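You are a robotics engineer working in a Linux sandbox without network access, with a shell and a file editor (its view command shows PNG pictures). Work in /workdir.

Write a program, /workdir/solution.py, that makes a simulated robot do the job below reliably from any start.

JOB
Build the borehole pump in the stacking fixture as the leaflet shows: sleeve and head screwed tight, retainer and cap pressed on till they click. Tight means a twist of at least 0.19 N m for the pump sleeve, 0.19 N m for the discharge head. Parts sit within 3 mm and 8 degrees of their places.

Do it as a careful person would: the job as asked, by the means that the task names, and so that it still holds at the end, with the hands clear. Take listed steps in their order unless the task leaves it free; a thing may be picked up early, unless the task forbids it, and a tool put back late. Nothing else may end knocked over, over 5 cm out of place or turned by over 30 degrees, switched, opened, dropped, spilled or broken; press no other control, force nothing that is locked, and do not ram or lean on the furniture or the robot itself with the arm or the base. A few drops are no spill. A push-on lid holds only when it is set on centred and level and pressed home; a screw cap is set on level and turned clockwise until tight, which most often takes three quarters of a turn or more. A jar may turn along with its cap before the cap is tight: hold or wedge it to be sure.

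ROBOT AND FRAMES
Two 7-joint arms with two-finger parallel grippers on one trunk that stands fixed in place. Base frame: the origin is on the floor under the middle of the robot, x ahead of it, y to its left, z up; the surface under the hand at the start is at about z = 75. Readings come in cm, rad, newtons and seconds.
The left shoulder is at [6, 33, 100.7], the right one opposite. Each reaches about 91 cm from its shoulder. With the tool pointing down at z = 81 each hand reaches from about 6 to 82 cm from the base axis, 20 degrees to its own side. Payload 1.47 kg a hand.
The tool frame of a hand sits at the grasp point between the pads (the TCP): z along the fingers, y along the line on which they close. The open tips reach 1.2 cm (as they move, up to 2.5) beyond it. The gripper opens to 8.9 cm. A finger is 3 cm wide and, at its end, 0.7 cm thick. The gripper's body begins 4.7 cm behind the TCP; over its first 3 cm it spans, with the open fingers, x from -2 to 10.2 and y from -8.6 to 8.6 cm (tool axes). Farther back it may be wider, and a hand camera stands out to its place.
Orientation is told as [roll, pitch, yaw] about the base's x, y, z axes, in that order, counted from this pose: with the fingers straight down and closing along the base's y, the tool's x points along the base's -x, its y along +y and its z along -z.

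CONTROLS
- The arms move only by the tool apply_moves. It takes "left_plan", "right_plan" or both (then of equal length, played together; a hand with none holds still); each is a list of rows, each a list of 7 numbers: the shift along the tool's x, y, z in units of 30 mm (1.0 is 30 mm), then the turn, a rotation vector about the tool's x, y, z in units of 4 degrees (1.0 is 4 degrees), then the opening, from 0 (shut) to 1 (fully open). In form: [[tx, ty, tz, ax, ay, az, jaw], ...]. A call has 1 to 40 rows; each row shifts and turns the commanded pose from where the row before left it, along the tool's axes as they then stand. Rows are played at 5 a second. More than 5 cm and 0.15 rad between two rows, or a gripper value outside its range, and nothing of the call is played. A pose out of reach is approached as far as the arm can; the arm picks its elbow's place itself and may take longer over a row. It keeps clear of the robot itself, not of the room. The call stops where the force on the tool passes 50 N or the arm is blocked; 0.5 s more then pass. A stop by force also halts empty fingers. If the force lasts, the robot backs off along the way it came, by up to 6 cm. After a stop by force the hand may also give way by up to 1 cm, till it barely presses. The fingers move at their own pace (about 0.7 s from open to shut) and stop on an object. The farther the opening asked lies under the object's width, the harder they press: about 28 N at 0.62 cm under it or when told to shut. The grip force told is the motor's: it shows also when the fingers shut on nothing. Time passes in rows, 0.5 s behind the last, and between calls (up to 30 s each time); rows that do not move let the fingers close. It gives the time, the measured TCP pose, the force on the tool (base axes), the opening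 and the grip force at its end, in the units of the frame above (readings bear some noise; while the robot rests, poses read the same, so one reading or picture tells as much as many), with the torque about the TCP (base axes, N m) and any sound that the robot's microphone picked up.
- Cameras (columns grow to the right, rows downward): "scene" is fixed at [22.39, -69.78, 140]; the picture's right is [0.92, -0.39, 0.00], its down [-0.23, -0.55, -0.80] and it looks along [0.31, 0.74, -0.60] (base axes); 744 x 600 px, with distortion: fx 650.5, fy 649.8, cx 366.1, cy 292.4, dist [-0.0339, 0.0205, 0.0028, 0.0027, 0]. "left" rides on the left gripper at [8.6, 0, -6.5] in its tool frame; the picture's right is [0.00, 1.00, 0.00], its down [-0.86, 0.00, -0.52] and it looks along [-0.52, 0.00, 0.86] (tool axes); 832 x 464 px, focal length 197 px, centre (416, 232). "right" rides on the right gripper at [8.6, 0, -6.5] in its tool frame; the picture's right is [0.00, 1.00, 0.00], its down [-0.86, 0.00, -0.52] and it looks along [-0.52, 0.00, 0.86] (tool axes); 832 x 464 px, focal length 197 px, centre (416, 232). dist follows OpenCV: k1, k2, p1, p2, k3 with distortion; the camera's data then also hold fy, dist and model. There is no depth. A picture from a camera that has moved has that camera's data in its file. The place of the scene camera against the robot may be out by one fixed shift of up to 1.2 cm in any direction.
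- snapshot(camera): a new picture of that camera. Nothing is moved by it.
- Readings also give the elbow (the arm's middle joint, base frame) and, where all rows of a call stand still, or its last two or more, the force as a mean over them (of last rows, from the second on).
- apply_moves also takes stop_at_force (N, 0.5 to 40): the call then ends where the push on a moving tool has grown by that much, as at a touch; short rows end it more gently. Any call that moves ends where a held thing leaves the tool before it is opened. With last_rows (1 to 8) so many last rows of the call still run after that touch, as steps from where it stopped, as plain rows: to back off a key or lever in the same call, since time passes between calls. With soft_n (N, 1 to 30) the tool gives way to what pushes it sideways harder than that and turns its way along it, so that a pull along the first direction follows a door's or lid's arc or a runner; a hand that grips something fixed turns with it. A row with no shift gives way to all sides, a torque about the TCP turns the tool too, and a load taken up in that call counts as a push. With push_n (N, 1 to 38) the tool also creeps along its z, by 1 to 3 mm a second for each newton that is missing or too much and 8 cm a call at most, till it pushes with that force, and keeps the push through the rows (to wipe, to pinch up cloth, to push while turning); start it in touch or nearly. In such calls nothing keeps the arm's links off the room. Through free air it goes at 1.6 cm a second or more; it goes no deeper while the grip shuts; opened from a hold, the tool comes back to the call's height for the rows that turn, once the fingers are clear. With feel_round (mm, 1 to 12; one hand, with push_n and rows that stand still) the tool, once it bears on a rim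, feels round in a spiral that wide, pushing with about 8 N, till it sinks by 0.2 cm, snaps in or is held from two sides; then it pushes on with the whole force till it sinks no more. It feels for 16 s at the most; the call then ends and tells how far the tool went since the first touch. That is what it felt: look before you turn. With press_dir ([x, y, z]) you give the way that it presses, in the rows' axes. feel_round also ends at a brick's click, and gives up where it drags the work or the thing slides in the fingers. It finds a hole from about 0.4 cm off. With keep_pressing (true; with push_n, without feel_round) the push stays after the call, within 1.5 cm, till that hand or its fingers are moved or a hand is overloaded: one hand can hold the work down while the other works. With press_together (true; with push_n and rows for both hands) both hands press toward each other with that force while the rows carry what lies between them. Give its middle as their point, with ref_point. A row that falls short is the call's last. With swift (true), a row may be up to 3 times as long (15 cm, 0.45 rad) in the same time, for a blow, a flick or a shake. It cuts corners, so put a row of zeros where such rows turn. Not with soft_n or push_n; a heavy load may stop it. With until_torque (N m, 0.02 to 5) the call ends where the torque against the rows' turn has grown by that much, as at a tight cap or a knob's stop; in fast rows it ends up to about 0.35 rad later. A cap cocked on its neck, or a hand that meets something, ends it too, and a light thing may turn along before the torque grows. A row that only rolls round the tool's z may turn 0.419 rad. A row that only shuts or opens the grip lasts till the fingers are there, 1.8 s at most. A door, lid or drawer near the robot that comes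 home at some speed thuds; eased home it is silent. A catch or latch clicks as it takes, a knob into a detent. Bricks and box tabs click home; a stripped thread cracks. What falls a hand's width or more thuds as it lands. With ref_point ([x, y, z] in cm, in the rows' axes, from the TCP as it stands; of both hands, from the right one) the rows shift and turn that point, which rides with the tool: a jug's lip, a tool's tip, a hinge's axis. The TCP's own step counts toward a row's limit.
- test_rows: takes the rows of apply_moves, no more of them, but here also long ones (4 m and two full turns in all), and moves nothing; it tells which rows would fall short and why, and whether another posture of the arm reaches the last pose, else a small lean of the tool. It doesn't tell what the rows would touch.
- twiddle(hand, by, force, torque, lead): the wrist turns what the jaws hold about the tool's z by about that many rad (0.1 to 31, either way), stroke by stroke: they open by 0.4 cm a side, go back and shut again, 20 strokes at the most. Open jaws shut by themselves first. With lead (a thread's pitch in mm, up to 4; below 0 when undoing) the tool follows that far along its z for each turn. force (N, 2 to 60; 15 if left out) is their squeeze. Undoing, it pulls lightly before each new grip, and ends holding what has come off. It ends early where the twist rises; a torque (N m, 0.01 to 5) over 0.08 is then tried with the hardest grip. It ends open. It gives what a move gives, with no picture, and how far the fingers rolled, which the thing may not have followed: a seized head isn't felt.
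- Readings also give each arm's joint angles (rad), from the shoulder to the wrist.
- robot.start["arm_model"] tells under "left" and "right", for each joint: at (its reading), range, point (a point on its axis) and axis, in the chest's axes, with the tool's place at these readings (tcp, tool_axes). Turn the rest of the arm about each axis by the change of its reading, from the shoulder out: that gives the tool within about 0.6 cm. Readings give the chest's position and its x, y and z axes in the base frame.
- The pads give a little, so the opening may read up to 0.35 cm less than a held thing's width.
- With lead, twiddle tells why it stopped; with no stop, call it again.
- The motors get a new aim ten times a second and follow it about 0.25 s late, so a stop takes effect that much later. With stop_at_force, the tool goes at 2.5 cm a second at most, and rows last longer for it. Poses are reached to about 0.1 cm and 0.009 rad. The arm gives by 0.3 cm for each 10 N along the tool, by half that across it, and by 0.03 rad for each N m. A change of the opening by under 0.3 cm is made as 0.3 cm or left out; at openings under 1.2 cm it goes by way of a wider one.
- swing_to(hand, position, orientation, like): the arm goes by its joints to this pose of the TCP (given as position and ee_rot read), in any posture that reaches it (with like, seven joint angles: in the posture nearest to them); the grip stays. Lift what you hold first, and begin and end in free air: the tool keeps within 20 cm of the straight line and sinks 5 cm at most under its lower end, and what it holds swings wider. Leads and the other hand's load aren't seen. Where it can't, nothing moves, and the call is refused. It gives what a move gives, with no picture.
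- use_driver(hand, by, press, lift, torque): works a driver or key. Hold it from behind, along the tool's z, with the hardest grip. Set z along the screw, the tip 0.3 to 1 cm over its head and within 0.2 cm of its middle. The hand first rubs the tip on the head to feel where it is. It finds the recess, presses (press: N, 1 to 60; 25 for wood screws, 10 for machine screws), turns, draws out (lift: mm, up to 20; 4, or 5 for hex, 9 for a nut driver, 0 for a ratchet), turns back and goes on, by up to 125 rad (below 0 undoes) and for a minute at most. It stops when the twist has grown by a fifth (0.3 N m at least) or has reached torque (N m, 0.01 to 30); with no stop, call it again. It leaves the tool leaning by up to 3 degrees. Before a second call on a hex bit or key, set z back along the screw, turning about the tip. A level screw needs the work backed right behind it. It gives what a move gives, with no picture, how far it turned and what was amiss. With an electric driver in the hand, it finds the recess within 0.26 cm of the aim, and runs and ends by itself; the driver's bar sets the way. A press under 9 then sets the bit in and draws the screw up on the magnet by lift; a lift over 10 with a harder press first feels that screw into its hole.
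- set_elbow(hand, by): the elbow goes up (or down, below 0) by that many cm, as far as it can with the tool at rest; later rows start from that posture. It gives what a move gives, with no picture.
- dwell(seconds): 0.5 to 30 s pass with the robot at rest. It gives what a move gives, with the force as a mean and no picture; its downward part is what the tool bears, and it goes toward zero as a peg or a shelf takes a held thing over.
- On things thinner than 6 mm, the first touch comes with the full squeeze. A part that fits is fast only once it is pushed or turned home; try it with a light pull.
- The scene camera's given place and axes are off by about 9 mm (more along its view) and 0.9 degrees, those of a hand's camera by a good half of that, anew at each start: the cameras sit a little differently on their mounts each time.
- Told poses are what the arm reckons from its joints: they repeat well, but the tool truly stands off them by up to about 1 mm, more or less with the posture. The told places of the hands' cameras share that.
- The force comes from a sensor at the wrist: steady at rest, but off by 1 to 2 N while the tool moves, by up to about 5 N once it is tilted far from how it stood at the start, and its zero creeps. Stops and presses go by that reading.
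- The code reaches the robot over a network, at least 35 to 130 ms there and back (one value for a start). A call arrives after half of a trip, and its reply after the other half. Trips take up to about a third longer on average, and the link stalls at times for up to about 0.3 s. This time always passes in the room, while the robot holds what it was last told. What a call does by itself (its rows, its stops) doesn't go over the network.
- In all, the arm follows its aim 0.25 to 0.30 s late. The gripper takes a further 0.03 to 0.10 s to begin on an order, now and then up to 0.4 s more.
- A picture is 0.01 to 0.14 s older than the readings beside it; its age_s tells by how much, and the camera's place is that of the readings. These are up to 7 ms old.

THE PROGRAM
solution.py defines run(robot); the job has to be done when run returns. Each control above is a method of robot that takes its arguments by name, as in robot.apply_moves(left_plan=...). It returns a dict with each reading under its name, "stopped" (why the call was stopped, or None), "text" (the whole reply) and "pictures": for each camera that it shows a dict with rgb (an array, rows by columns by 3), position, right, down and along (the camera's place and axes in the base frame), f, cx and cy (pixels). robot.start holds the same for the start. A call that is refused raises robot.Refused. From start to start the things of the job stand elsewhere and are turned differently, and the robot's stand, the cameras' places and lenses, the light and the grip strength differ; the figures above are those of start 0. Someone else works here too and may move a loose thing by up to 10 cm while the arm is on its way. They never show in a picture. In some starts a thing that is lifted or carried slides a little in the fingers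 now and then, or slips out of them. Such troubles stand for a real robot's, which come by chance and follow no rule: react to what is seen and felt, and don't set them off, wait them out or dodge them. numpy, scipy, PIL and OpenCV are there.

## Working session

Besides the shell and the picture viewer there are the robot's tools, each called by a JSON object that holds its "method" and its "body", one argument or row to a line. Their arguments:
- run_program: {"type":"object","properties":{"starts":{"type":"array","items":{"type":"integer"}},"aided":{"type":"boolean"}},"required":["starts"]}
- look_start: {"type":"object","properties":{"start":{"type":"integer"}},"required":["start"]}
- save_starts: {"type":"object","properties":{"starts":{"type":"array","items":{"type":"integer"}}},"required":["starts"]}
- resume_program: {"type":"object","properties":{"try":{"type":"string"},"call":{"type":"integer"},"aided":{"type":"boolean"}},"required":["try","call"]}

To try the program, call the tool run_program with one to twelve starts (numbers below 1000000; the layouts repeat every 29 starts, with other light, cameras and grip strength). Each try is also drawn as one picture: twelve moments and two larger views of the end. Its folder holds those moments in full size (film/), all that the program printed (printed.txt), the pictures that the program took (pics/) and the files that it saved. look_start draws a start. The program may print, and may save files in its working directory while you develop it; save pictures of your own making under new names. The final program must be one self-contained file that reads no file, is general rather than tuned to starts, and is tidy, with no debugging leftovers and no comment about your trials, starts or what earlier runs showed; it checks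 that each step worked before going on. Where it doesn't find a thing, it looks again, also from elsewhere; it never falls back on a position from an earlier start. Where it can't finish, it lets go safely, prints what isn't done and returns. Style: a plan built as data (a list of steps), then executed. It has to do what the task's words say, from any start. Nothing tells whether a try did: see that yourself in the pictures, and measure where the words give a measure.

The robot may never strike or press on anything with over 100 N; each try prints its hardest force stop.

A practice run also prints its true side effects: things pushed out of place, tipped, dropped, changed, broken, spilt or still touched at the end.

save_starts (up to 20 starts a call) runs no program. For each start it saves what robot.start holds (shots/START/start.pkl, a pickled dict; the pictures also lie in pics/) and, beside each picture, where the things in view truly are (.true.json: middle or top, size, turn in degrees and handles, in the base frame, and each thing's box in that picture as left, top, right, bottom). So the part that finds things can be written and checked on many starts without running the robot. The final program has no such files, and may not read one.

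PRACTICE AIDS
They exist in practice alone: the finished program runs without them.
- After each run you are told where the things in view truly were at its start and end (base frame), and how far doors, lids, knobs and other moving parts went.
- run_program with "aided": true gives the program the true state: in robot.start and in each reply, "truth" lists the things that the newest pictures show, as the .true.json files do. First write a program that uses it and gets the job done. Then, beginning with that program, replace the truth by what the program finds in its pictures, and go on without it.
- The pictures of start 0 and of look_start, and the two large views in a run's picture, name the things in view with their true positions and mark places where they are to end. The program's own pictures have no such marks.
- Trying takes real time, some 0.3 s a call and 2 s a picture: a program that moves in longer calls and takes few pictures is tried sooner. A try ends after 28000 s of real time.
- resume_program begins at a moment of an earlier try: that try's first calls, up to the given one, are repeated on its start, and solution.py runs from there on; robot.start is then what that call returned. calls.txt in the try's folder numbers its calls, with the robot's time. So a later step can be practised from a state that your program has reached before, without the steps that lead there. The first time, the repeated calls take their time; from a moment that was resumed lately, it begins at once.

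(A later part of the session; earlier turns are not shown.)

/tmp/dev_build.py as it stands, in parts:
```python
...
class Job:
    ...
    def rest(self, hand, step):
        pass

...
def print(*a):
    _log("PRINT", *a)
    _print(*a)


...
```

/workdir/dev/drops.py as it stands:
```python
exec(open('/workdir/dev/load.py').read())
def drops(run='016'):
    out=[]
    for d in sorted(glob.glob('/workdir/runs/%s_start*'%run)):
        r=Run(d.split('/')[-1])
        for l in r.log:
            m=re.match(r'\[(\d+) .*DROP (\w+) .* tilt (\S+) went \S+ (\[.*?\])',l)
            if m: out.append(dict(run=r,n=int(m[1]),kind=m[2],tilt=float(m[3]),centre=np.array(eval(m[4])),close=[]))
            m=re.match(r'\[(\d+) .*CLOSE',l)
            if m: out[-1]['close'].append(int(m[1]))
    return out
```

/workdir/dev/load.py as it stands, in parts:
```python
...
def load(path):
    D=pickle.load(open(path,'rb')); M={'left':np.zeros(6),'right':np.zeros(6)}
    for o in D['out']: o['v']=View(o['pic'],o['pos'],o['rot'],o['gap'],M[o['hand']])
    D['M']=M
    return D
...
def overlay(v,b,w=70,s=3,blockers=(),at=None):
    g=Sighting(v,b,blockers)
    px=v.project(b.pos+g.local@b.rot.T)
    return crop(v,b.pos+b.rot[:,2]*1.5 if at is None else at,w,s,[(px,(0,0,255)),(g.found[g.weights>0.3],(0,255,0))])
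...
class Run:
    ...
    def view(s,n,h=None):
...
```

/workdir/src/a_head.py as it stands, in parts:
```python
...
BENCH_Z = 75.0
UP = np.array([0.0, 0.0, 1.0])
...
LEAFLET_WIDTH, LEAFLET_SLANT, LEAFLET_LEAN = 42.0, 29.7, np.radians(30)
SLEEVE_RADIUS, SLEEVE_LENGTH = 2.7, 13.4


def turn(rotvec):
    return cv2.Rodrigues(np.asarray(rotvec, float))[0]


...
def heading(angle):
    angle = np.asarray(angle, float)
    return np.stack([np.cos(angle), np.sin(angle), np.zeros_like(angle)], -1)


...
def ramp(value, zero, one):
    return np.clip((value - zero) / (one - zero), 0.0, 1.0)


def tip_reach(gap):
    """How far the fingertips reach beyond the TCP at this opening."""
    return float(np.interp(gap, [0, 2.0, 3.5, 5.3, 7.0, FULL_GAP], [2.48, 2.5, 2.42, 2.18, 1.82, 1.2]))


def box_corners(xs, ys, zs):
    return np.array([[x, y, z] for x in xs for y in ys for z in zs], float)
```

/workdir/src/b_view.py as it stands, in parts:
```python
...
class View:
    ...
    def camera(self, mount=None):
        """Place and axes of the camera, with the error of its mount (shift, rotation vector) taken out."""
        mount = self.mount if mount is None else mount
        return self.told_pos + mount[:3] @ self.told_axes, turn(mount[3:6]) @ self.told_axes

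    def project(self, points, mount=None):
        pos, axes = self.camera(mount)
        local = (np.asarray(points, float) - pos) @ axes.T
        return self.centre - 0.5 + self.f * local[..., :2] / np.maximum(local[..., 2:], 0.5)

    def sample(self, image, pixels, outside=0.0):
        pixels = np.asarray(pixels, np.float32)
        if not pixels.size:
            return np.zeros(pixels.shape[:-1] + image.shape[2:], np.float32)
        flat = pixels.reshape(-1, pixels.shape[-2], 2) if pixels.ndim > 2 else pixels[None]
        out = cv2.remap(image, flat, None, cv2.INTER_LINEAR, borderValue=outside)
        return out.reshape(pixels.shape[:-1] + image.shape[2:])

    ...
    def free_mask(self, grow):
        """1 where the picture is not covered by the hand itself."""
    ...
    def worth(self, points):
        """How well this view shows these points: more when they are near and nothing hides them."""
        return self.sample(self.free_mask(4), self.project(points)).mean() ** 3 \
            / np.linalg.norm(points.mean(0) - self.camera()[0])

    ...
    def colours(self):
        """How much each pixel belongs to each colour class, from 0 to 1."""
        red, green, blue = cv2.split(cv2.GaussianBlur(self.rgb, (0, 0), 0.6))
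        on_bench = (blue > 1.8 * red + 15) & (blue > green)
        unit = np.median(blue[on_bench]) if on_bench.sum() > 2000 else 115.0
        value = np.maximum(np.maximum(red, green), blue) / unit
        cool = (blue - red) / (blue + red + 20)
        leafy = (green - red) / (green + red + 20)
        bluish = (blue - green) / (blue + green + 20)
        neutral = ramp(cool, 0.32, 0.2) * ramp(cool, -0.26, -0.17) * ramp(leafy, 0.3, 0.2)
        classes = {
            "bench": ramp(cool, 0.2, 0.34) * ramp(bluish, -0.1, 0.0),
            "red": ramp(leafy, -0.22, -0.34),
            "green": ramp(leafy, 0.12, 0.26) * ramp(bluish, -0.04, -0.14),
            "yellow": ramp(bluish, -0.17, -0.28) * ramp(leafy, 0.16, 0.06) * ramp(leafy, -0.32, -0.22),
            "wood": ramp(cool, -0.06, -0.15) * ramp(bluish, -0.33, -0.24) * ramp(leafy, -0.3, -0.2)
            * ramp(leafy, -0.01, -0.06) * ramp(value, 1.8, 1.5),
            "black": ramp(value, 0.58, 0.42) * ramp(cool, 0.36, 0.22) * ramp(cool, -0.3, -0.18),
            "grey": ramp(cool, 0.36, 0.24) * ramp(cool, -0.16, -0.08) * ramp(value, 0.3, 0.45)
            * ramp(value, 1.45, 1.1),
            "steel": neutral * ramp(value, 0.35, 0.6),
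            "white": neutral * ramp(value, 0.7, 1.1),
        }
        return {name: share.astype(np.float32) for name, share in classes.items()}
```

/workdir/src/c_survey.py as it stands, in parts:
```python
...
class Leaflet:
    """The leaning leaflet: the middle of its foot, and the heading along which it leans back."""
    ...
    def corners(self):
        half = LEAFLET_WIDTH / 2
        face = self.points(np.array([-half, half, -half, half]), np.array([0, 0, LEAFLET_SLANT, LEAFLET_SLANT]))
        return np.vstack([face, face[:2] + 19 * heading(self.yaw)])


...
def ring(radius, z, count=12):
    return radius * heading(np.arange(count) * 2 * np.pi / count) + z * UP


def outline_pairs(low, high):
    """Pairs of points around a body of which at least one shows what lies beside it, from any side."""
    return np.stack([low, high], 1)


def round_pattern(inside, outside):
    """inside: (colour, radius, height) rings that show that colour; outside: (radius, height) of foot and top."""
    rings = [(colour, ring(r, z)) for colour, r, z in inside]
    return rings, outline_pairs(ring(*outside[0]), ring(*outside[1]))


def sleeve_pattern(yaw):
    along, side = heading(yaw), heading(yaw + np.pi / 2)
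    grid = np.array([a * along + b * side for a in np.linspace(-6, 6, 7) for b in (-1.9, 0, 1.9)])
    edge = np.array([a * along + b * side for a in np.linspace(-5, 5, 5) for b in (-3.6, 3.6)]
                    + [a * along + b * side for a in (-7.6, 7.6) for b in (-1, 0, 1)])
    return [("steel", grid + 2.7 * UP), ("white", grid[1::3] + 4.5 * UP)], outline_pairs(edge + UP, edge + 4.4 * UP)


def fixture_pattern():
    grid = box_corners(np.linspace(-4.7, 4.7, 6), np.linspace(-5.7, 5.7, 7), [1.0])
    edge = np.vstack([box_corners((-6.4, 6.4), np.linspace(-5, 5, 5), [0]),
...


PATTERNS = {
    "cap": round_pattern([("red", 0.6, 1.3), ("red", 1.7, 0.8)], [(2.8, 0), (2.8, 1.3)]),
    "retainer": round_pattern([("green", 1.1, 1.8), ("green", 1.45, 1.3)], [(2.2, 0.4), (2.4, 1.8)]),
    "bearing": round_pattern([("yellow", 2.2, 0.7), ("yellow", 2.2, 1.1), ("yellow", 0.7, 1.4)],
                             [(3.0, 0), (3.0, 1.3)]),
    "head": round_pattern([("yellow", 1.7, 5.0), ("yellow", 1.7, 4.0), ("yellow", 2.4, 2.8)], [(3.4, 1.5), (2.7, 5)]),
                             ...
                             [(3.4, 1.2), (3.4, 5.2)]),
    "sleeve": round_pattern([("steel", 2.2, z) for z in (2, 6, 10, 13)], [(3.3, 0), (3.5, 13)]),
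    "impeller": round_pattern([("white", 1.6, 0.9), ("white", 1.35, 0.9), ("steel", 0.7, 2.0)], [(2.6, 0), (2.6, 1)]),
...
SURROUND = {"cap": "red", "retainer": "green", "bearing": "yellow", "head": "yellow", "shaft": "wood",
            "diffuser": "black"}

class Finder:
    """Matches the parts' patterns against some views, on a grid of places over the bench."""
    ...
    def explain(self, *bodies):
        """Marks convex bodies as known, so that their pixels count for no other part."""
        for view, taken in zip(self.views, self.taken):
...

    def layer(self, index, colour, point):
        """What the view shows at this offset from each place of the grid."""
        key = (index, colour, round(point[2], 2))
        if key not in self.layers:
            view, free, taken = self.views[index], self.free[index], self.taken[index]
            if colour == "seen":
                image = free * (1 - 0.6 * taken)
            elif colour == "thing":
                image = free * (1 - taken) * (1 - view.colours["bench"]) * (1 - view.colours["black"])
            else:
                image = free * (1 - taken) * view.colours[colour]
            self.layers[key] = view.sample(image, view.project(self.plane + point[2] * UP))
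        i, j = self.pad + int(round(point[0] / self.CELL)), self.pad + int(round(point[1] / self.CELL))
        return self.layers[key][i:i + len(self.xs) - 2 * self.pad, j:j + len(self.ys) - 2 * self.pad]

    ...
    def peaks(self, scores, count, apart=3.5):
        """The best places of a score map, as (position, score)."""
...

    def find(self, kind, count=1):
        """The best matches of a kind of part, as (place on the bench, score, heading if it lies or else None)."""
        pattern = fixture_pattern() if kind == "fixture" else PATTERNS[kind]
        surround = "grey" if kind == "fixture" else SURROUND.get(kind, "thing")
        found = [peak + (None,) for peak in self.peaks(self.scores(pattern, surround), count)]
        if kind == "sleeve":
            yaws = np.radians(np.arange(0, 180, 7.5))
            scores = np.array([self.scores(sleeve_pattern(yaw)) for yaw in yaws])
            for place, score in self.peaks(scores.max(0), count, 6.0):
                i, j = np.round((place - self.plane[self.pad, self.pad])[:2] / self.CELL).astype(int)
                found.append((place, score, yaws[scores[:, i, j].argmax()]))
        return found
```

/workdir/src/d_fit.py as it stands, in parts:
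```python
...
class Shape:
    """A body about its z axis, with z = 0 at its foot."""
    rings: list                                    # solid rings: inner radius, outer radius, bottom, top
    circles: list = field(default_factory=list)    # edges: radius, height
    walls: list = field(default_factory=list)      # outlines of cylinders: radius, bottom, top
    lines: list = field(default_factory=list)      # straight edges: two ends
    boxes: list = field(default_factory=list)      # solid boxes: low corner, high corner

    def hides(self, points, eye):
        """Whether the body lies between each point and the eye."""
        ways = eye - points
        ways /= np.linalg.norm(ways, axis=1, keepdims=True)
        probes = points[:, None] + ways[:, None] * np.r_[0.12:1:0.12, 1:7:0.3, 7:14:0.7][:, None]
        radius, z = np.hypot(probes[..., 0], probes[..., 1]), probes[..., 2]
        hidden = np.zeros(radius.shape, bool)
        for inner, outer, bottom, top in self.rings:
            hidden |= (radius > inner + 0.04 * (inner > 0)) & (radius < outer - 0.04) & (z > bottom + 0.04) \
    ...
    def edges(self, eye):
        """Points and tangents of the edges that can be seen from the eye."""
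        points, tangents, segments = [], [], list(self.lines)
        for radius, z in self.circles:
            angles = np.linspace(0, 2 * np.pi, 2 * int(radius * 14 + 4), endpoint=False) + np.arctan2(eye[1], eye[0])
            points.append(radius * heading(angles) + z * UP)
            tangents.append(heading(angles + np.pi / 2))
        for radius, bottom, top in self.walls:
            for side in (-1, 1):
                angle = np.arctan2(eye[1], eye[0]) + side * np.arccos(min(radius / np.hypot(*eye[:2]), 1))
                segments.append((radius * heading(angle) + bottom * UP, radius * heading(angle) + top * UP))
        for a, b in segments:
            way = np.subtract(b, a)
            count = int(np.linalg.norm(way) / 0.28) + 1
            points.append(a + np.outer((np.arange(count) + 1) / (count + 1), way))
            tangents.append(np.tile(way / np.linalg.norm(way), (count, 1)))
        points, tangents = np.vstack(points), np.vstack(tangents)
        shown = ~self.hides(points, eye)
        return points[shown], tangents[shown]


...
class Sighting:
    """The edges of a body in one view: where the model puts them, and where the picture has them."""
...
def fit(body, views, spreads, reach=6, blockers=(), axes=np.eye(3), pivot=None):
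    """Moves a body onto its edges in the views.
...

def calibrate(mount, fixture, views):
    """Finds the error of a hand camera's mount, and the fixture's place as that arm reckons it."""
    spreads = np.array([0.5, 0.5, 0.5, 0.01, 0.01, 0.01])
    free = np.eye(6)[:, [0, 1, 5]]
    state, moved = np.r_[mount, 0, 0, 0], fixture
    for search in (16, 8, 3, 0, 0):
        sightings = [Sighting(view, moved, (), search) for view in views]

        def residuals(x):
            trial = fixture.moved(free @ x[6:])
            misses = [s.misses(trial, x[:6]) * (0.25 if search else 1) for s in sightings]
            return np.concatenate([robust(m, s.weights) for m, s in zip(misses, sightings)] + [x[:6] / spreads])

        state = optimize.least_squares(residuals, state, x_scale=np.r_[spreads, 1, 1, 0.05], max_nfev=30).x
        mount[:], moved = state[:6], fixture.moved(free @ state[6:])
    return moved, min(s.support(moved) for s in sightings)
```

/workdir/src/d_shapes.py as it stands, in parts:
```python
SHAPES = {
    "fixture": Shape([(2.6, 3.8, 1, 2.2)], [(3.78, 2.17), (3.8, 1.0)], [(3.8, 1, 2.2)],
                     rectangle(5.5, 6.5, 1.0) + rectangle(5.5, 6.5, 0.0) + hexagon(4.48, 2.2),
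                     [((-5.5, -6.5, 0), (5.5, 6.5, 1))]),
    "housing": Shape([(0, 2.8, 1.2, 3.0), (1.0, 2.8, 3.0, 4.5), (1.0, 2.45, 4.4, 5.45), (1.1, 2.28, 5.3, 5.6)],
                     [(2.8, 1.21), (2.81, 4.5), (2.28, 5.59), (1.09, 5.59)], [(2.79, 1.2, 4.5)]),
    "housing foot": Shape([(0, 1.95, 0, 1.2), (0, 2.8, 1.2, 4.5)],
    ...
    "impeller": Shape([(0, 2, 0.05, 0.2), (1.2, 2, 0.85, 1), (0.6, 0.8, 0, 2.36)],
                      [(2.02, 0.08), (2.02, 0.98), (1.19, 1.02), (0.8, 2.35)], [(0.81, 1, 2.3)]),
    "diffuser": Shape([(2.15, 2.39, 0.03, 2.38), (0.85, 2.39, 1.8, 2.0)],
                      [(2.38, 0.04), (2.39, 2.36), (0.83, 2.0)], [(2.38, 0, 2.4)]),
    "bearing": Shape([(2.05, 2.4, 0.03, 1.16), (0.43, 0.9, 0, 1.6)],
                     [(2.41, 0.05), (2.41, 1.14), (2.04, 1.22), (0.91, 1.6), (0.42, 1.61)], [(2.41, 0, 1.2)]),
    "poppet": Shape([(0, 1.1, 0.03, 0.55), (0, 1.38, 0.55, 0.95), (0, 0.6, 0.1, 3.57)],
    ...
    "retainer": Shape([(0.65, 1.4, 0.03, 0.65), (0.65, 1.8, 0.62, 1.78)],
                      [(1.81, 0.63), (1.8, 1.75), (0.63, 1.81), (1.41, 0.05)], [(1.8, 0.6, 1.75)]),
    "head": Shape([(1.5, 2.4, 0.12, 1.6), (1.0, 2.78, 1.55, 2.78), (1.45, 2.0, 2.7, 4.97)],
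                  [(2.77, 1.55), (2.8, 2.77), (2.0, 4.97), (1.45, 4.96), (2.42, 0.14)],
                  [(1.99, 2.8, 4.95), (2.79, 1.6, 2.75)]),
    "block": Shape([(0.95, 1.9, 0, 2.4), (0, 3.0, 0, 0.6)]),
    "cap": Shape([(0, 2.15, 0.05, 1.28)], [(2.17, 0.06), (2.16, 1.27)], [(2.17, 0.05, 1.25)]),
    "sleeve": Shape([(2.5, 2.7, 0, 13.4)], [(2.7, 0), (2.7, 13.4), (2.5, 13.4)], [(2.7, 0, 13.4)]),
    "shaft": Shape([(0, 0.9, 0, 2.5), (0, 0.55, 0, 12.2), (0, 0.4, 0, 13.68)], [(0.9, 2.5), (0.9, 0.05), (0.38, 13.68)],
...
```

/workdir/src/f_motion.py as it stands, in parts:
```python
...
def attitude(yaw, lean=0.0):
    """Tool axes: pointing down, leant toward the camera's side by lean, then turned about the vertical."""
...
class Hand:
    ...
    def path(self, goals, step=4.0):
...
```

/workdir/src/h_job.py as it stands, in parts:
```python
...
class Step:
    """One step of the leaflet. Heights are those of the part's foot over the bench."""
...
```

View /workdir/view/a.png

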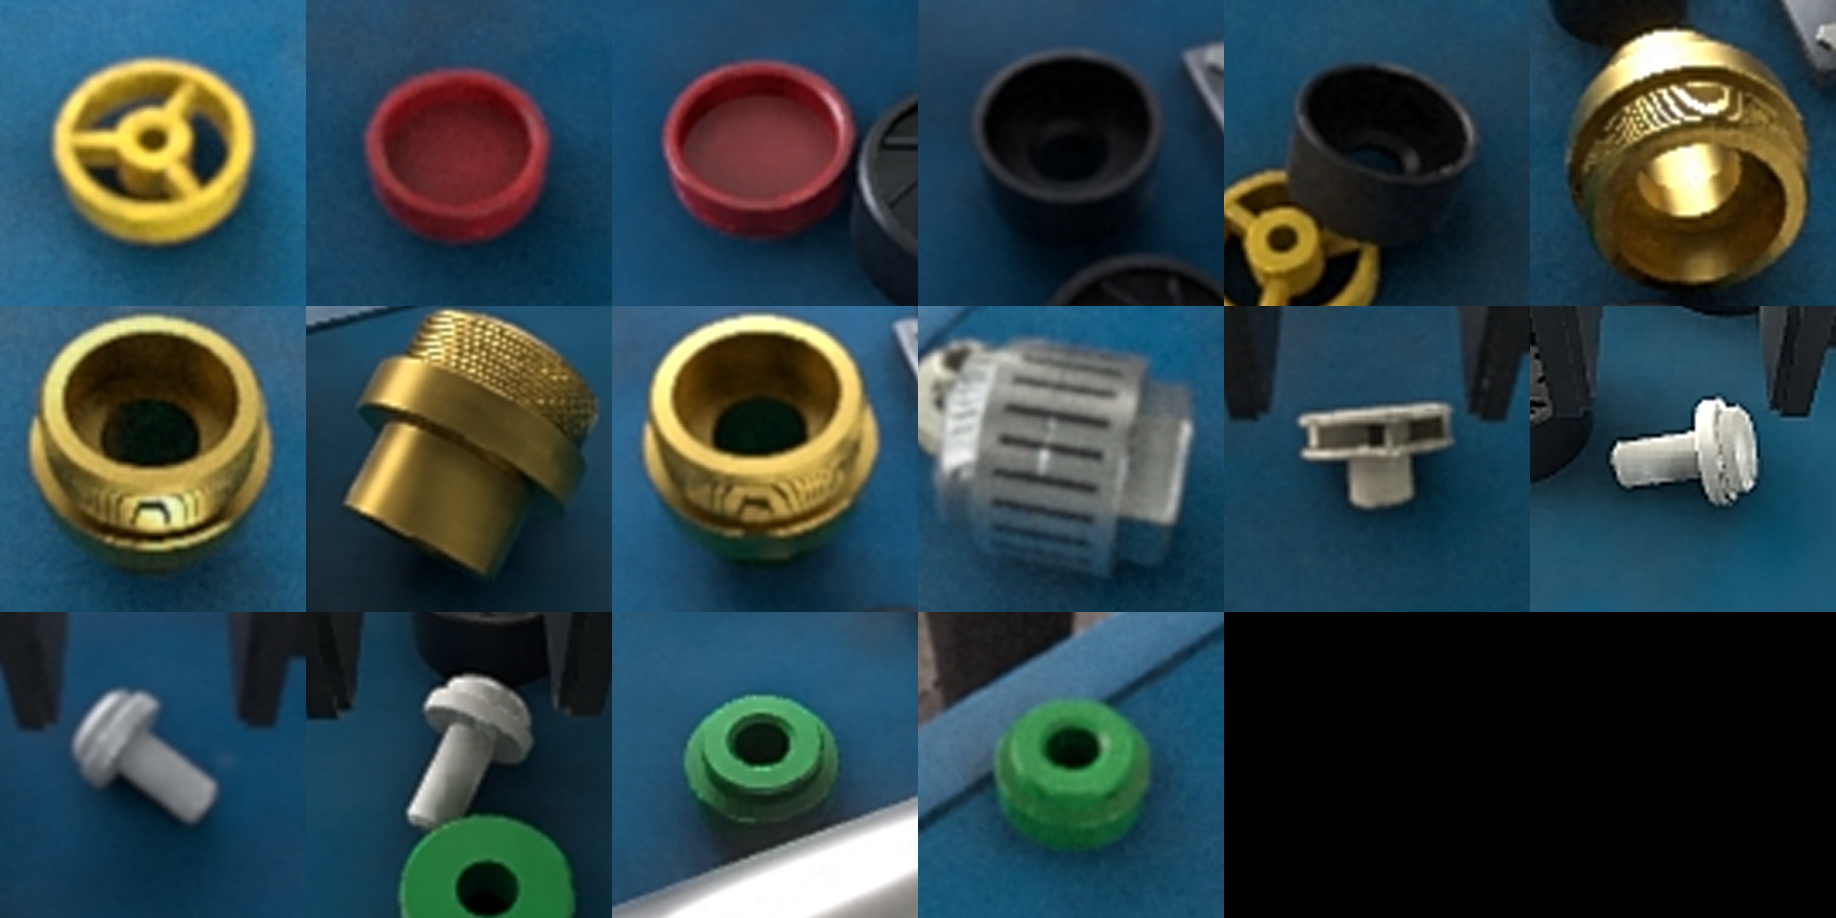

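```bash
cd /workdir
cp -r src /tmp/src_old && python3 - <<'E'
import re
def sub(path,a,b,n=1):
    s=open(path).read(); assert s.count(a)>=1,(path,a); open(path,'w').write(s.replace(a,b) if n==0 else s.replace(a,b,n))
p='src/d_shapes.py'
sub(p,'''[(2.8, 1.21), (2.81, 4.5), (2.28, 5.59), (1.09, 5.59)], [(2.79, 1.2, 4.5)]),''','''[(2.8, 1.21), (2.81, 4.5), (2.28, 5.59), (1.09, 5.59)], [(2.79, 1.2, 4.5)]),''')
sub(p,'''"diffuser": Shape([(2.15, 2.39, 0.03, 2.38), (0.85, 2.39, 1.8, 2.0)],
                      [(2.38, 0.04), (2.39, 2.36), (0.83, 2.0)], [(2.38, 0, 2.4)]),''','''"diffuser": Shape([(2.1, 2.39, 0.03, 2.38), (0.85, 2.39, 1.6, 2.0)],
                      [(2.38, 0.04), (2.39, 2.36), (0.83, 2.0)], [(2.38, 0, 2.4)], under=[(2.12, 0.0), (0.9, 1.55)]),''')
sub(p,'''(0.91, 1.6), (0.42, 1.61)], [(2.41, 0, 1.2)]),''','''(0.91, 1.6), (0.42, 1.61)], [(2.41, 0, 1.2)],
                     under=[(2.04, 0.0), (0.91, 0.0), (0.45, 0.0)]),''')
sub(p,'''(1.41, 0.05)], [(1.8, 0.6, 1.75)]),''','''(1.41, 0.05)], [(1.8, 0.6, 1.75)],
                      under=[(0.7, 0.0)]),''')
sub(p,'''[(1.99, 2.8, 4.95), (2.79, 1.6, 2.75)]),''','''[(1.99, 2.8, 4.95), (2.79, 1.6, 2.75)], under=[(1.85, 0.0)]),''')
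sub(p,'''"cap": Shape([(0, 2.15, 0.05, 1.28)], [(2.17, 0.06), (2.16, 1.27)], [(2.17, 0.05, 1.25)]),''','''"cap": Shape([(1.85, 2.15, 0.05, 1.28), (0, 2.15, 1.0, 1.28)], [(2.17, 0.06), (2.16, 1.27)], [(2.17, 0.05, 1.25)],
                 under=[(1.85, 0.02), (1.82, 1.0)]),''')
sub(p,'''[(2.02, 0.08), (2.02, 0.98), (1.19, 1.02), (0.8, 2.35)], [(0.81, 1, 2.3)]),''','''[(2.02, 0.08), (2.02, 0.98), (1.19, 1.02), (0.8, 2.35)], [(0.81, 1, 2.3)], under=[(0.62, 0.0)]),''')
sub(p,'''[(2.7, 0), (2.7, 13.4), (2.5, 13.4)], [(2.7, 0, 13.4)]),''','''[(2.7, 0), (2.7, 13.4), (2.5, 13.4)], [(2.7, 0, 13.4)],
                    under=[(2.5, 0)]),''')
p='src/d_fit.py'
sub(p,'''    boxes: list = field(default_factory=list)      # solid boxes: low corner, high corner
''','''    boxes: list = field(default_factory=list)      # solid boxes: low corner, high corner
    under: list = field(default_factory=list)      # circles that show only from below
''')
sub(p,"for radius, z in self.circles:","for radius, z in self.circles + self.under * bool(eye[2] < 0):")
sub(p,'''def calibrate(mount''','''def evidence(body, views, blockers=()):
    """How many more of a body's edge points the views bear out than they deny."""
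    sightings = [Sighting(view, body, blockers) for view in views]
    return sum((s.support(body) - 0.5) * len(s.local) for s in sightings)


def calibrate(mount''')
E
cat > src/e_parts.py <<'E'


# ---------------------------------------------------------------- the parts

@dataclass(frozen=True)
class Kind:
    """A kind of part: its outline, how it is held and how it can come to rest."""
    pieces: tuple            # convex pieces of its outline, each of (radius, height) from the foot up
    width: float = 0.0       # between the pads, when it stands
    low: float = 0.0         # height over its foot at which the fingertips then end
    band: tuple = ()         # where it is held when it has fallen: width, lowest and highest height
    colour: str = "steel"
    rests: tuple = (0,)      # tilts in degrees

    @cached_property
    def outline(self):
        return np.vstack(self.pieces)

    @cached_property
    def height(self):
        return self.outline[:, 1].max()

    @cached_property
    def radius(self):
        return self.outline[:, 0].max()

    @cached_property
    def surface(self):
        points = []
        for piece in self.pieces:
            outline = [(0, piece[0][1]), *piece, (0, piece[-1][1])]
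            for (r0, z0), (r1, z1) in zip(outline, outline[1:]):
                for share in np.linspace(0, 1, int(np.hypot(r1 - r0, z1 - z0) / 0.9) + 2)[1:]:
                    radius = r0 + share * (r1 - r0)
                    points.append(ring(radius, z0 + share * (z1 - z0), int(radius * 7) + 4))
        return np.vstack(points)

    @cached_property
    def sections(self):
        """Radius and height of some cuts through it."""
        cuts = []
        for piece in self.pieces:
            radii, heights = np.transpose(piece)
            count = int(np.ptp(heights) / 1.5) + 2
            cuts += [(np.interp(z, heights, radii), z) for z in heights[0] + np.ptp(heights) * (np.arange(count) + 0.5) / count]
        return cuts


KINDS = {
    "housing": Kind(([(2.3, 0), (2.8, 1.2), (2.8, 4.5), (2.4, 5.6)],),
                    5.55, 2.0, (5.55, 2.4, 3.4), "steel", (0, 90, 180)),
    "shaft": Kind(([(0.9, 0), (0.9, 2.5)], [(0.55, 2.5), (0.55, 12.2), (0.4, 13.8)]),
                  1.05, 9.6, (1.05, 9.6, 9.6), "steel", (0, 92)),
    "impeller": Kind(([(2.0, 0), (2.0, 1.0)], [(0.8, 1.0), (0.8, 2.4)]),
                     1.56, 1.2, (3.95, 0.5, 0.5), "white", (0, 90, 131, 180)),
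    "diffuser": Kind(([(2.4, 0), (2.4, 2.4)],),
                     4.8, 0.45, (4.8, 1.2, 1.2), "black", (0, 90, 180)),
    "bearing": Kind(([(2.4, 0), (2.4, 1.2), (0.9, 1.6)],),
                    4.71, 0.25, (4.71, 0.6, 0.6), "yellow", (0, 90, 165, 180)),
    "sleeve": Kind(([(2.7, 0), (2.7, 13.4)],),
                   5.35, 8.5, (5.35, 3.4, 10.0), "steel", (0, 90)),
    "head": Kind(([(2.4, 0), (2.8, 1.55), (2.8, 2.8)], [(2.0, 2.8), (2.0, 5.0)]),
                 3.96, 3.05, (5.55, 2.2, 2.2), "yellow", (0, 90, 110, 180)),
    "poppet": Kind(([(1.1, 0), (1.4, 0.55), (1.4, 0.95)], [(0.6, 0.95), (0.6, 3.7)]),
                   1.2, 2.7, (2.75, 0.75, 0.75), "white", (0, 107)),
    "retainer": Kind(([(1.4, 0), (1.8, 0.6), (1.8, 1.8)],),
                     3.55, 0.85, (3.55, 1.1, 1.1), "green", (0, 90, 180)),
    "cap": Kind(([(2.15, 0), (2.15, 1.3)],),
                4.23, 0.3, (4.23, 0.55, 0.55), "red", (0, 90, 180)),
    "fixture": Kind(([(3.8, 1.0), (3.8, 2.2)],)),
    "block": Kind(([(4.2, 0), (4.2, 0.6)], [(1.9, 0.6), (1.9, 2.4)])),
}
SHAFT_IN_BLOCK = 0.6


@dataclass(eq=False)
class Part:
    """A part at a pose: the middle of its foot and its axes."""
    kind: str
    pos: np.ndarray
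    rot: np.ndarray = field(default_factory=lambda: np.eye(3))
    fallen: bool = False    # it has come down by itself, and how it lies has not yet been seen from near

    @classmethod
    def resting(cls, kind, spot, tilt=0.0, yaw=0.0):
        """A part that rests with its middle over a spot, its top tilted toward a heading."""
        part = cls(kind, np.zeros(3), turn(yaw * UP) @ turn([0, tilt, 0]))
        part.pos = spot - part.spot
        return part

    @property
    def shape(self):
        return SHAPES[self.kind]

    @property
    def size(self):
        return KINDS[self.kind]

    @property
    def tilt(self):
        return float(np.arccos(np.clip(self.rot[2, 2], -1, 1)))

    @property
    def yaw(self):
        return float(np.arctan2(self.rot[1, 2], self.rot[0, 2]))

    @property
    def upright(self):
        return self.rot[2, 2] > 0.9

    @property
    def lying(self):
        return abs(self.rot[2, 2]) < 0.9

    @property
    def width(self):
        return self.size.width if self.upright else self.size.band[0]

    @property
    def middle(self):
        return self.world(self.size.height / 2 * UP)

    @property
    def spot(self):
        """The place under its middle, at the height of its lowest point."""
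        return np.r_[self.middle[:2], self.pos[2] + (self.size.outline @ [-np.sin(self.tilt), np.cos(self.tilt)]).min()]

    def local(self, points):
        return (points - self.pos) @ self.rot

    def world(self, points):
        return self.pos + np.asarray(points, float) @ self.rot.T

    def moved(self, change):
        return Part(self.kind, self.pos + change[:3], turn(change[3:6]) @ self.rot)

    def reversed(self):
        return Part(self.kind, self.world(self.size.height * UP), self.rot @ turn([0, np.pi, 0]))

    def become(self, other):
        self.pos, self.rot = other.pos, other.rot

    def surface(self):
        return self.world(self.size.surface)

    def hulls(self):
        return [self.world(np.vstack([ring(r, z) for r, z in piece])) for piece in self.size.pieces]

    def boxes(self):
        heights = np.linspace(0, self.size.height, int(self.size.height / 2) + 2)
        slices = [self.world(np.vstack([ring(self.size.radius, a), ring(self.size.radius, b)]))
                  for a, b in zip(heights, heights[1:])]
        return np.array([(points.min(0), points.max(0)) for points in slices])

    def pattern(self):
        """Points that show the part's colour in this pose, and pairs of points around it."""
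        inside = self.world(np.vstack([ring(0.75 * r, z, 6) for r, z in self.size.sections]))
        surface, ways = self.surface(), ring(1, 0, 8)
        around = [surface[(surface @ way).argmax()] + 0.7 * way for way in ways]
        if self.lying:
            around += [self.world([0, side * (r + 0.8), z]) for r, z in self.size.sections for side in (-1, 1)]
        around = np.array(around) * [1, 1, 0]
        return [(self.size.colour, inside)], outline_pairs(around, around + surface[:, 2].max() * UP)

    def grasp(self, spin, lean):
        """The tool's pose that holds this part, leant against the part's axis and spun about it."""
        rot, tip = attitude(spin, lean), tip_reach(self.width)
        tool = self.rot @ rot
        if self.upright:
            along = -np.sign(rot[2, 0]) * min(0.5, abs(lean))
            height = self.size.low + (1.5 - abs(along)) * abs(np.sin(lean))
            return self.world(height * UP) - tool @ [along, 0, tip], tool
        # As far inside the pads as their lowest corner allows over what the part rests on.
        centre = self.world(self.size.band[2 if np.cos(lean) > 0 else 1] * UP)
        spare, sine, cosine = centre[2] - self.spot[2] - 0.18, max(abs(tool[2, 0]), 1e-3), max(-tool[2, 2], 1e-3)
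        depth = min(max(1.0, self.size.radius - 0.9), max(spare / 2, spare - 1.5 * sine) / cosine)
        inset = min(1.5, (spare - depth * cosine) / sine + 0.01 / sine)
        return centre - tool @ [-np.sign(tool[2, 0]) * (1.5 - inset), 0, tip - depth], tool
E
python3 - <<'E'
def sub(path,a,b,n=1):
    s=open(path).read(); assert s.count(a)>=1,(path,a); open(path,'w').write(s.replace(a,b) if n==0 else s.replace(a,b,n))
p='/workdir/src/c_survey.py'
sub(p,'''"sleeve": round_pattern([("steel", 2.2, z) for z in (2, 6, 10, 13)], [(3.3, 0), (3.5, 13)]),''','''"sleeve": round_pattern([("dark", 0.9, 13.4), ("dark", 1.9, 13.4)], [(3.3, 13.4), (3.6, 13.4)]),''')
sub(p,'''            "diffuser": "black"}''','''            "diffuser": "black", "sleeve": "dark"}''')
sub(p,'''        key = (index, colour, round(point[2], 2))
''','''        height = round(point[2] * 5) / 5
        key = (index, colour, height)
''')
sub(p,"view.project(self.plane + point[2] * UP))","view.project(self.plane + height * UP))")
s=open(p).read(); i=s.index('    def find(self, kind')
s=s[:i]+'''    def find(self, kind, count=1):
        """The best matches of a standing part, as (place on the bench, score)."""
        pattern = fixture_pattern() if kind == "fixture" else PATTERNS[kind]
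        return self.peaks(self.scores(pattern, "grey" if kind == "fixture" else SURROUND.get(kind, "thing")), count)

    def find_turned(self, patterns, surround, count):
        """The best matches among the patterns of several headings, as (place, score, scores of the headings)."""
        scores = np.array([self.scores(pattern, surround) for pattern in patterns])
        found = []
        for place, score in self.peaks(scores.max(0), count, 6.0):
            i, j = np.round((place - self.plane[self.pad, self.pad])[:2] / self.CELL).astype(int)
            found.append((place, score, scores[:, max(i - 1, 0):i + 2, max(j - 1, 0):j + 2].max((1, 2))))
        return found
'''
open(p,'w').write(s)
sub('/workdir/src/b_view.py','''            "grey": ramp''','''            "dark": ramp(value, 0.7, 0.5),
            "grey": ramp''')
sub('/workdir/src/a_head.py','SLEEVE_RADIUS, SLEEVE_LENGTH = 2.7, 13.4\n','')
E
cat > src/g_bench.py <<'E'


# ---------------------------------------------------------------- what is known of the bench

class Bench:
    """The leaflet, the fixture with what is built in it, and the loose parts."""

    def __init__(self, leaflet, fixture):
        self.leaflet, self.fixture = leaflet, fixture
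        self.loose, self.built, self.block = [], [], None
        self.sleeve_proved = False    # whether it is known which end of the sleeve is its top
        sheet = box_corners(np.linspace(-LEAFLET_WIDTH / 2, LEAFLET_WIDTH / 2, 36), np.linspace(0, LEAFLET_SLANT, 26), [0])
        face = leaflet.points(sheet[:, 0], sheet[:, 1])
        prop = face + np.outer(19 * (1 - sheet[:, 1] / LEAFLET_SLANT), heading(leaflet.yaw))
        plate = fixture.world(box_corners(np.linspace(-5.5, 5.5, 12), np.linspace(-6.5, 6.5, 14), [1.0]))
        bolts = fixture.world(box_corners((-4.5, 4.5), (-5.5, 5.5), [1.5]))
        shelf = fixture.pos + box_corners(np.linspace(27, 45, 7), np.linspace(-70, 70, 48), [58])
        self.fixed = np.vstack([face, prop[::2], plate, bolts, fixture.surface(), shelf])

    def parts(self, kind):
        return [part for part in self.loose if part.kind == kind]

    def others(self, part=None):
        """The things that stand on the bench besides this part."""
        things = self.loose + [self.block] * (self.block is not None)
        return [other for other in things if part is None or np.linalg.norm(other.middle - part.middle) > 0.01]

    def surroundings(self, without=None):
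        return np.vstack([self.fixed] + [part.surface() for part in self.others(without)])

    def stack(self):
        return np.vstack([self.fixture.surface()] + [part.surface() for part in self.built])

    def obstacles(self, without=None):
        return np.vstack([self.surroundings(without), self.stack()])

    def top(self):
        return float(self.stack()[:, 2].max())

    def last(self, kind):
        return [part for part in [self.fixture] + self.built if part.kind == kind][-1]

    def blockers(self, part=None):
        return [other for other in self.built + self.others(part) if other is not part]

    def on_floor(self, spot):
        """This place at the height of the bench, or of the fixture's plate where that lies under it."""
        return np.r_[spot[:2], BENCH_Z + np.all(np.abs(spot - self.fixture.pos)[:2] < (5.5, 6.5))]

    @staticmethod
    def in_block(part):
        return part.kind == "shaft" and part.upright and abs(part.pos[2] - BENCH_Z - SHAFT_IN_BLOCK) < 0.1

    def add(self, part):
        self.loose.append(part)
        self.sleeve_proved &= part.kind != "sleeve"
        if self.in_block(part):
            self.block = Part("block", part.pos - SHAFT_IN_BLOCK * UP)

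    def sight(self, part, views, spread=0.6, reach=6):
        """Fits a resting part to the views. Returns it with the share of edges borne out."""
        sway = 0.01 * self.in_block(part)
        near = [other for other in self.built + [self.block] if other is not None]
        return fit(part, views, (spread, spread, 0, sway, sway, 0.15 * part.lying), reach, near, pivot=part.spot)

    def finder(self, views, around, span, without=None, plate=True):
        """A finder for the bench, or for a stretch around a place, to which the known things are explained."""
        low, high = self.fixture.pos - [27, 62, 0], self.fixture.pos + [34, 62, 0]
        if around is not None:
            around = np.clip(around, low, high)
            low, high = np.maximum(low, around - span), np.minimum(high, around + span)
        finder = Finder(views, low, high, [self.leaflet.corners()])
        finder.explain(*[hull for part in [self.fixture] + self.built + self.others(without) for hull in part.hulls()])
        if plate:
            finder.explain(self.fixture.world(box_corners((-5.5, 5.5), (-6.5, 6.5), (0, 1))))
        return finder

    def laid_out(self, finder, kind, count):
        """Matches of a kind of part the way it is laid out for the job, as (score, part)."""
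        found = [(score, Part(kind, spot + SHAFT_IN_BLOCK * (kind == "shaft") * UP)) for spot, score in finder.find(kind, count)]
        if kind == "sleeve":
            yaws = np.radians(np.arange(0, 180, 7.5))
            found += [(score, Part.resting(kind, spot, np.pi / 2, yaws[turned.argmax()]))
                      for spot, score, turned in finder.find_turned([sleeve_pattern(yaw) for yaw in yaws], "thing", count)]
        return found

    def fallen(self, finder, kind, count):
        """Matches of a kind of part in any pose in which it can come to rest, as (score, part)."""
        found = []
        for tilt in np.radians(KINDS[kind].rests):
            yaws = np.radians(np.arange(0, 360, 7.5 if KINDS[kind].height > 9 else 15)) if np.sin(tilt) > 0.1 else [0.0]
            patterns = [Part.resting(kind, np.zeros(3), tilt, yaw).pattern() for yaw in yaws]
            for spot, _, scores in finder.find_turned(patterns, KINDS[kind].colour, count):
                quarters = {scores[i:i + len(yaws) // 4 + 1].argmax() + i for i in range(0, len(yaws), len(yaws) // 4 + 1)}
                found += [(scores[i], Part.resting(kind, self.on_floor(spot), tilt, yaws[i]))
                          for i in quarters if scores[i] > scores.max() - 0.25]
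        return found

    def judged(self, matches, views, reach):
        """The matches fitted to the views that show them best, as (merit, part)."""
        found = []
        for score, part in matches:
            if score > 0.25:
                best = sorted(views, key=lambda view: -view.worth(part.surface()))[:2]
                part, support = self.sight(part, best, reach=reach)
                found.append((score + support, part))
        return sorted(found, key=lambda one: -one[0])

    def search(self, views, kinds, around=None, least=1.27):
        """Looks in the views for parts of these kinds, laid out as usual, and notes those that it finds."""
        wanted = list(kinds)
        for _ in range(2 * bool(views)):
            finder = self.finder(views, around, 16)
            matches = [one for kind in set(wanted) for one in self.laid_out(finder, kind, wanted.count(kind) + 2)]
            for merit, part in self.judged(matches, views, 3):
                if merit > least and part.kind in wanted and self.vacant(part):
                    wanted.remove(part.kind)
                    self.add(part)
            if len(wanted) in (0, len(kinds)):
                break

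    def search_fallen(self, views, kind, least=0.95):
        """Looks in the views for a part that may lie in any pose, and notes it if it finds it."""
        finder = self.finder(views, None, 0, plate=False)
        for merit, part in self.judged(self.fallen(finder, kind, 2), views, 3)[:1]:
            if merit > least:
                part.fallen = True
                self.add(part)

    def examine(self, part, views):
        """How a fallen part lies, from near views. Returns it with the share of edges borne out."""
        finder, blockers = self.finder(views, part.middle, 4, part, plate=False), self.blockers(part)
        trials = [trial for _, trial in self.judged(self.fallen(finder, part.kind, 1) + [(1, part)], views, 8)]
        trials = sorted(trials, key=lambda trial: -evidence(trial, views, blockers))[:3]
        leaning = [fit(trial, views, (0.3, 0.3, 0.4, 0.2, 0.2, 0.2), 6, blockers, pivot=trial.middle)[0] for trial in trials]
        best = max(trials + leaning, key=lambda trial: evidence(trial, views, blockers) - 25 * (trial in leaning))
        return self.sight(Part.resting(best.kind, best.spot, best.tilt, best.yaw), views, 0.2, 2)

    def vacant(self, part):
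        """Whether no known thing is in this part's place."""
        taken = np.vstack([self.fixed[self.fixed[:, 2] < BENCH_Z + 3]] + [p.surface() for p in self.others()])
        return np.linalg.norm(taken[:, :2] - part.middle[:2], axis=1).min() > 0.6 * part.size.radius + 0.2

    def refresh(self, view):
        """Notes which loose parts have left their places, and looks for them nearby."""
        for part in list(self.loose):
            body = self.block if self.in_block(part) else part
            pixels = view.project(body.middle + 0.8 * (body.surface() - body.middle))
            seen = view.sample(view.free_mask(4), pixels) > 0.99
            if seen.mean() > 0.6 and np.linalg.norm(part.pos - view.camera()[0]) < 45 \
                    and view.sample(view.colours["bench"], pixels)[seen].mean() > 0.7 \
                    and self.sight(part, [view], reach=3)[1] < (0.3 if part.kind == "sleeve" else 0.6):
                self.forget(part)
                self.search([view], [part.kind], part.pos)

    def forget(self, part):
        self.loose.remove(part)
        if self.in_block(part):
            self.block = None
E
cat > dev/t_fallen.py <<'E'
exec(open('/workdir/dev/drops.py').read())
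def bench_of(d):
    r=d['run']; v=r.view(d['n']); s=int(r.path.split('start')[1])%29
    F,foot,yaw=pickle.load(open('/workdir/dev/fix.pkl','rb'))[s]
    b=Bench(Leaflet(foot,yaw),Part('fixture',np.mean(list(r.axis.values()),0)))
    for t in v.truth:
        k=t['name'].split()[-1]; c=np.array(t['centre'])
        if k not in KINDS or k=='fixture' or np.linalg.norm(c-d['centre'])<0.3: continue
        if k=='block': b.block=Part(k,np.r_[c[:2],75]); continue
        tilt=np.radians(t.get('tilt',0)); p=Part.resting(k,np.r_[c[:2],t['foot_top_z'][0] if k=='shaft' else 75],tilt,np.radians(t['yaw']+90*(s in(6,7,21))))
        b.loose.append(p)
    return b,v
ims=[]; ok=0; n=0
for d in drops():
    if len(sys.argv)>1 and d['kind'] not in sys.argv[1:]: continue
    b,v=bench_of(d); t0=time.time(); k=len(b.loose)
    f=b.finder([v],None,0,plate=False); J=b.judged(b.fallen(f,d['kind'],2),[v],3)
    good=[(m,p) for m,p in J if np.linalg.norm(p.middle-d['centre'])<2.5]; bad=[(m,p) for m,p in J if np.linalg.norm(p.middle-d['centre'])>=3.5]
    msg='%s %d %s %d: found %.2f false %.2f'%(d['run'].path[-2:],d['n'],d['kind'],d['tilt'],good[0][0] if good else 0,bad[0][0] if bad else 0); flag=not good or good[0][0]<1.0 or (bad and bad[0][0]>good[0][0]-0.1)
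    if good and d['close']:
        vs=[d['run'].view(i) for i in d['close']]; p=good[0][1]; b.add(p); q,sup=b.examine(p,vs)
        e=np.linalg.norm(q.middle-d['centre']); msg+=' -> tilt %.0f err %.2f sup %.2f n%d'%(np.degrees(q.tilt),e,sup,len(vs))
        wrong=abs(np.degrees(q.tilt)-d['tilt'])>8 or e>0.45 or sup<0.55; flag=flag or wrong
        if wrong: ims.append(overlay(vs[0],q,45,3))
    n+=1; ok+=not flag
    if flag or d['tilt']>20: print(msg,'%.1fs'%(time.time()-t0),'!!!'*bool(flag))
print(ok,n)
if ims: sheet(ims,6)
E
python3 dev/t_fallen.py
```

```text
t1 70 bearing 180: found 1.55 false 0.00 -> tilt 180 err 0.03 sup 0.79 n2 4.8s 
t1 132 head 110: found 1.39 false 0.00 -> tilt 110 err 0.05 sup 0.81 n2 5.6s 
t1 150 housing 90: found 1.75 false 1.36 -> tilt 88 err 0.11 sup 0.74 n2 3.9s 
t1 168 shaft 81: found 1.74 false 1.37 -> tilt 92 err 1.17 sup 0.49 n2 3.8s !!!
t1 184 diffuser 0: found 1.32 false 1.77 1.1s !!!
11 118 poppet 107: found 1.81 false 1.15 -> tilt 107 err 0.16 sup 0.84 n2 2.9s 
11 135 head 180: found 1.70 false 0.00 -> tilt 180 err 0.10 sup 0.76 n2 5.5s 
11 172 shaft 0: found 1.56 false 1.63 -> tilt 0 err 0.06 sup 0.82 n2 3.9s !!!
11 189 diffuser 0: found 1.94 false 1.40 -> tilt 180 err 0.03 sup 0.70 n2 3.4s !!!
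14 53 retainer 180: found 1.82 false 0.00 -> tilt 180 err 0.10 sup 0.82 n2 3.0s 
14 159 shaft 92: found 1.47 false 1.55 -> tilt 92 err 0.19 sup 0.78 n2 4.4s !!!
22 37 cap 180: found 1.73 false 0.00 -> tilt 180 err 0.08 sup 0.86 n2 3.1s 
22 112 poppet 107: found 1.61 false 1.20 -> tilt 107 err 0.05 sup 0.67 n2 3.3s 
22 176 diffuser 180: found 1.54 false 1.41 -> tilt 180 err 0.17 sup 0.65 n2 3.8s 
26 79 diffuser 162: found 1.71 false 1.71 -> tilt 0 err 0.72 sup 0.44 n2 3.9s !!!
26 94 impeller 131: found 1.77 false 1.52 -> tilt 131 err 0.10 sup 0.72 n2 5.8s 
26 111 poppet 107: found 1.61 false 1.07 -> tilt 107 err 0.05 sup 0.81 n2 3.3s 
26 126 head 110: found 1.68 false 0.00 -> tilt 110 err 0.15 sup 0.75 n2 6.1s 
27 53 retainer 180: found 1.83 false 0.00 -> tilt 180 err 0.07 sup 0.83 n2 2.6s 
27 153 shaft 0: found 0.00 false 1.33 1.9s !!!
27 168 diffuser 0: found 1.65 false 1.71 -> tilt 180 err 0.05 sup 0.66 n2 3.3s !!!
t3 95 poppet 111: found 1.76 false 1.17 1.0s 
t3 139 shaft 0: found 0.00 false 1.69 1.7s !!!
t8 36 cap 180: found 1.98 false 0.00 -> tilt 180 err 0.25 sup 0.82 n2 2.5s 
t8 118 poppet 108: found 1.81 false 1.04 1.1s 
t8 129 head 180: found 1.58 false 0.00 -> tilt 180 err 0.15 sup 0.79 n2 5.4s 
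t8 163 shaft 93: found 0.00 false 1.24 1.9s !!!
69 79
```

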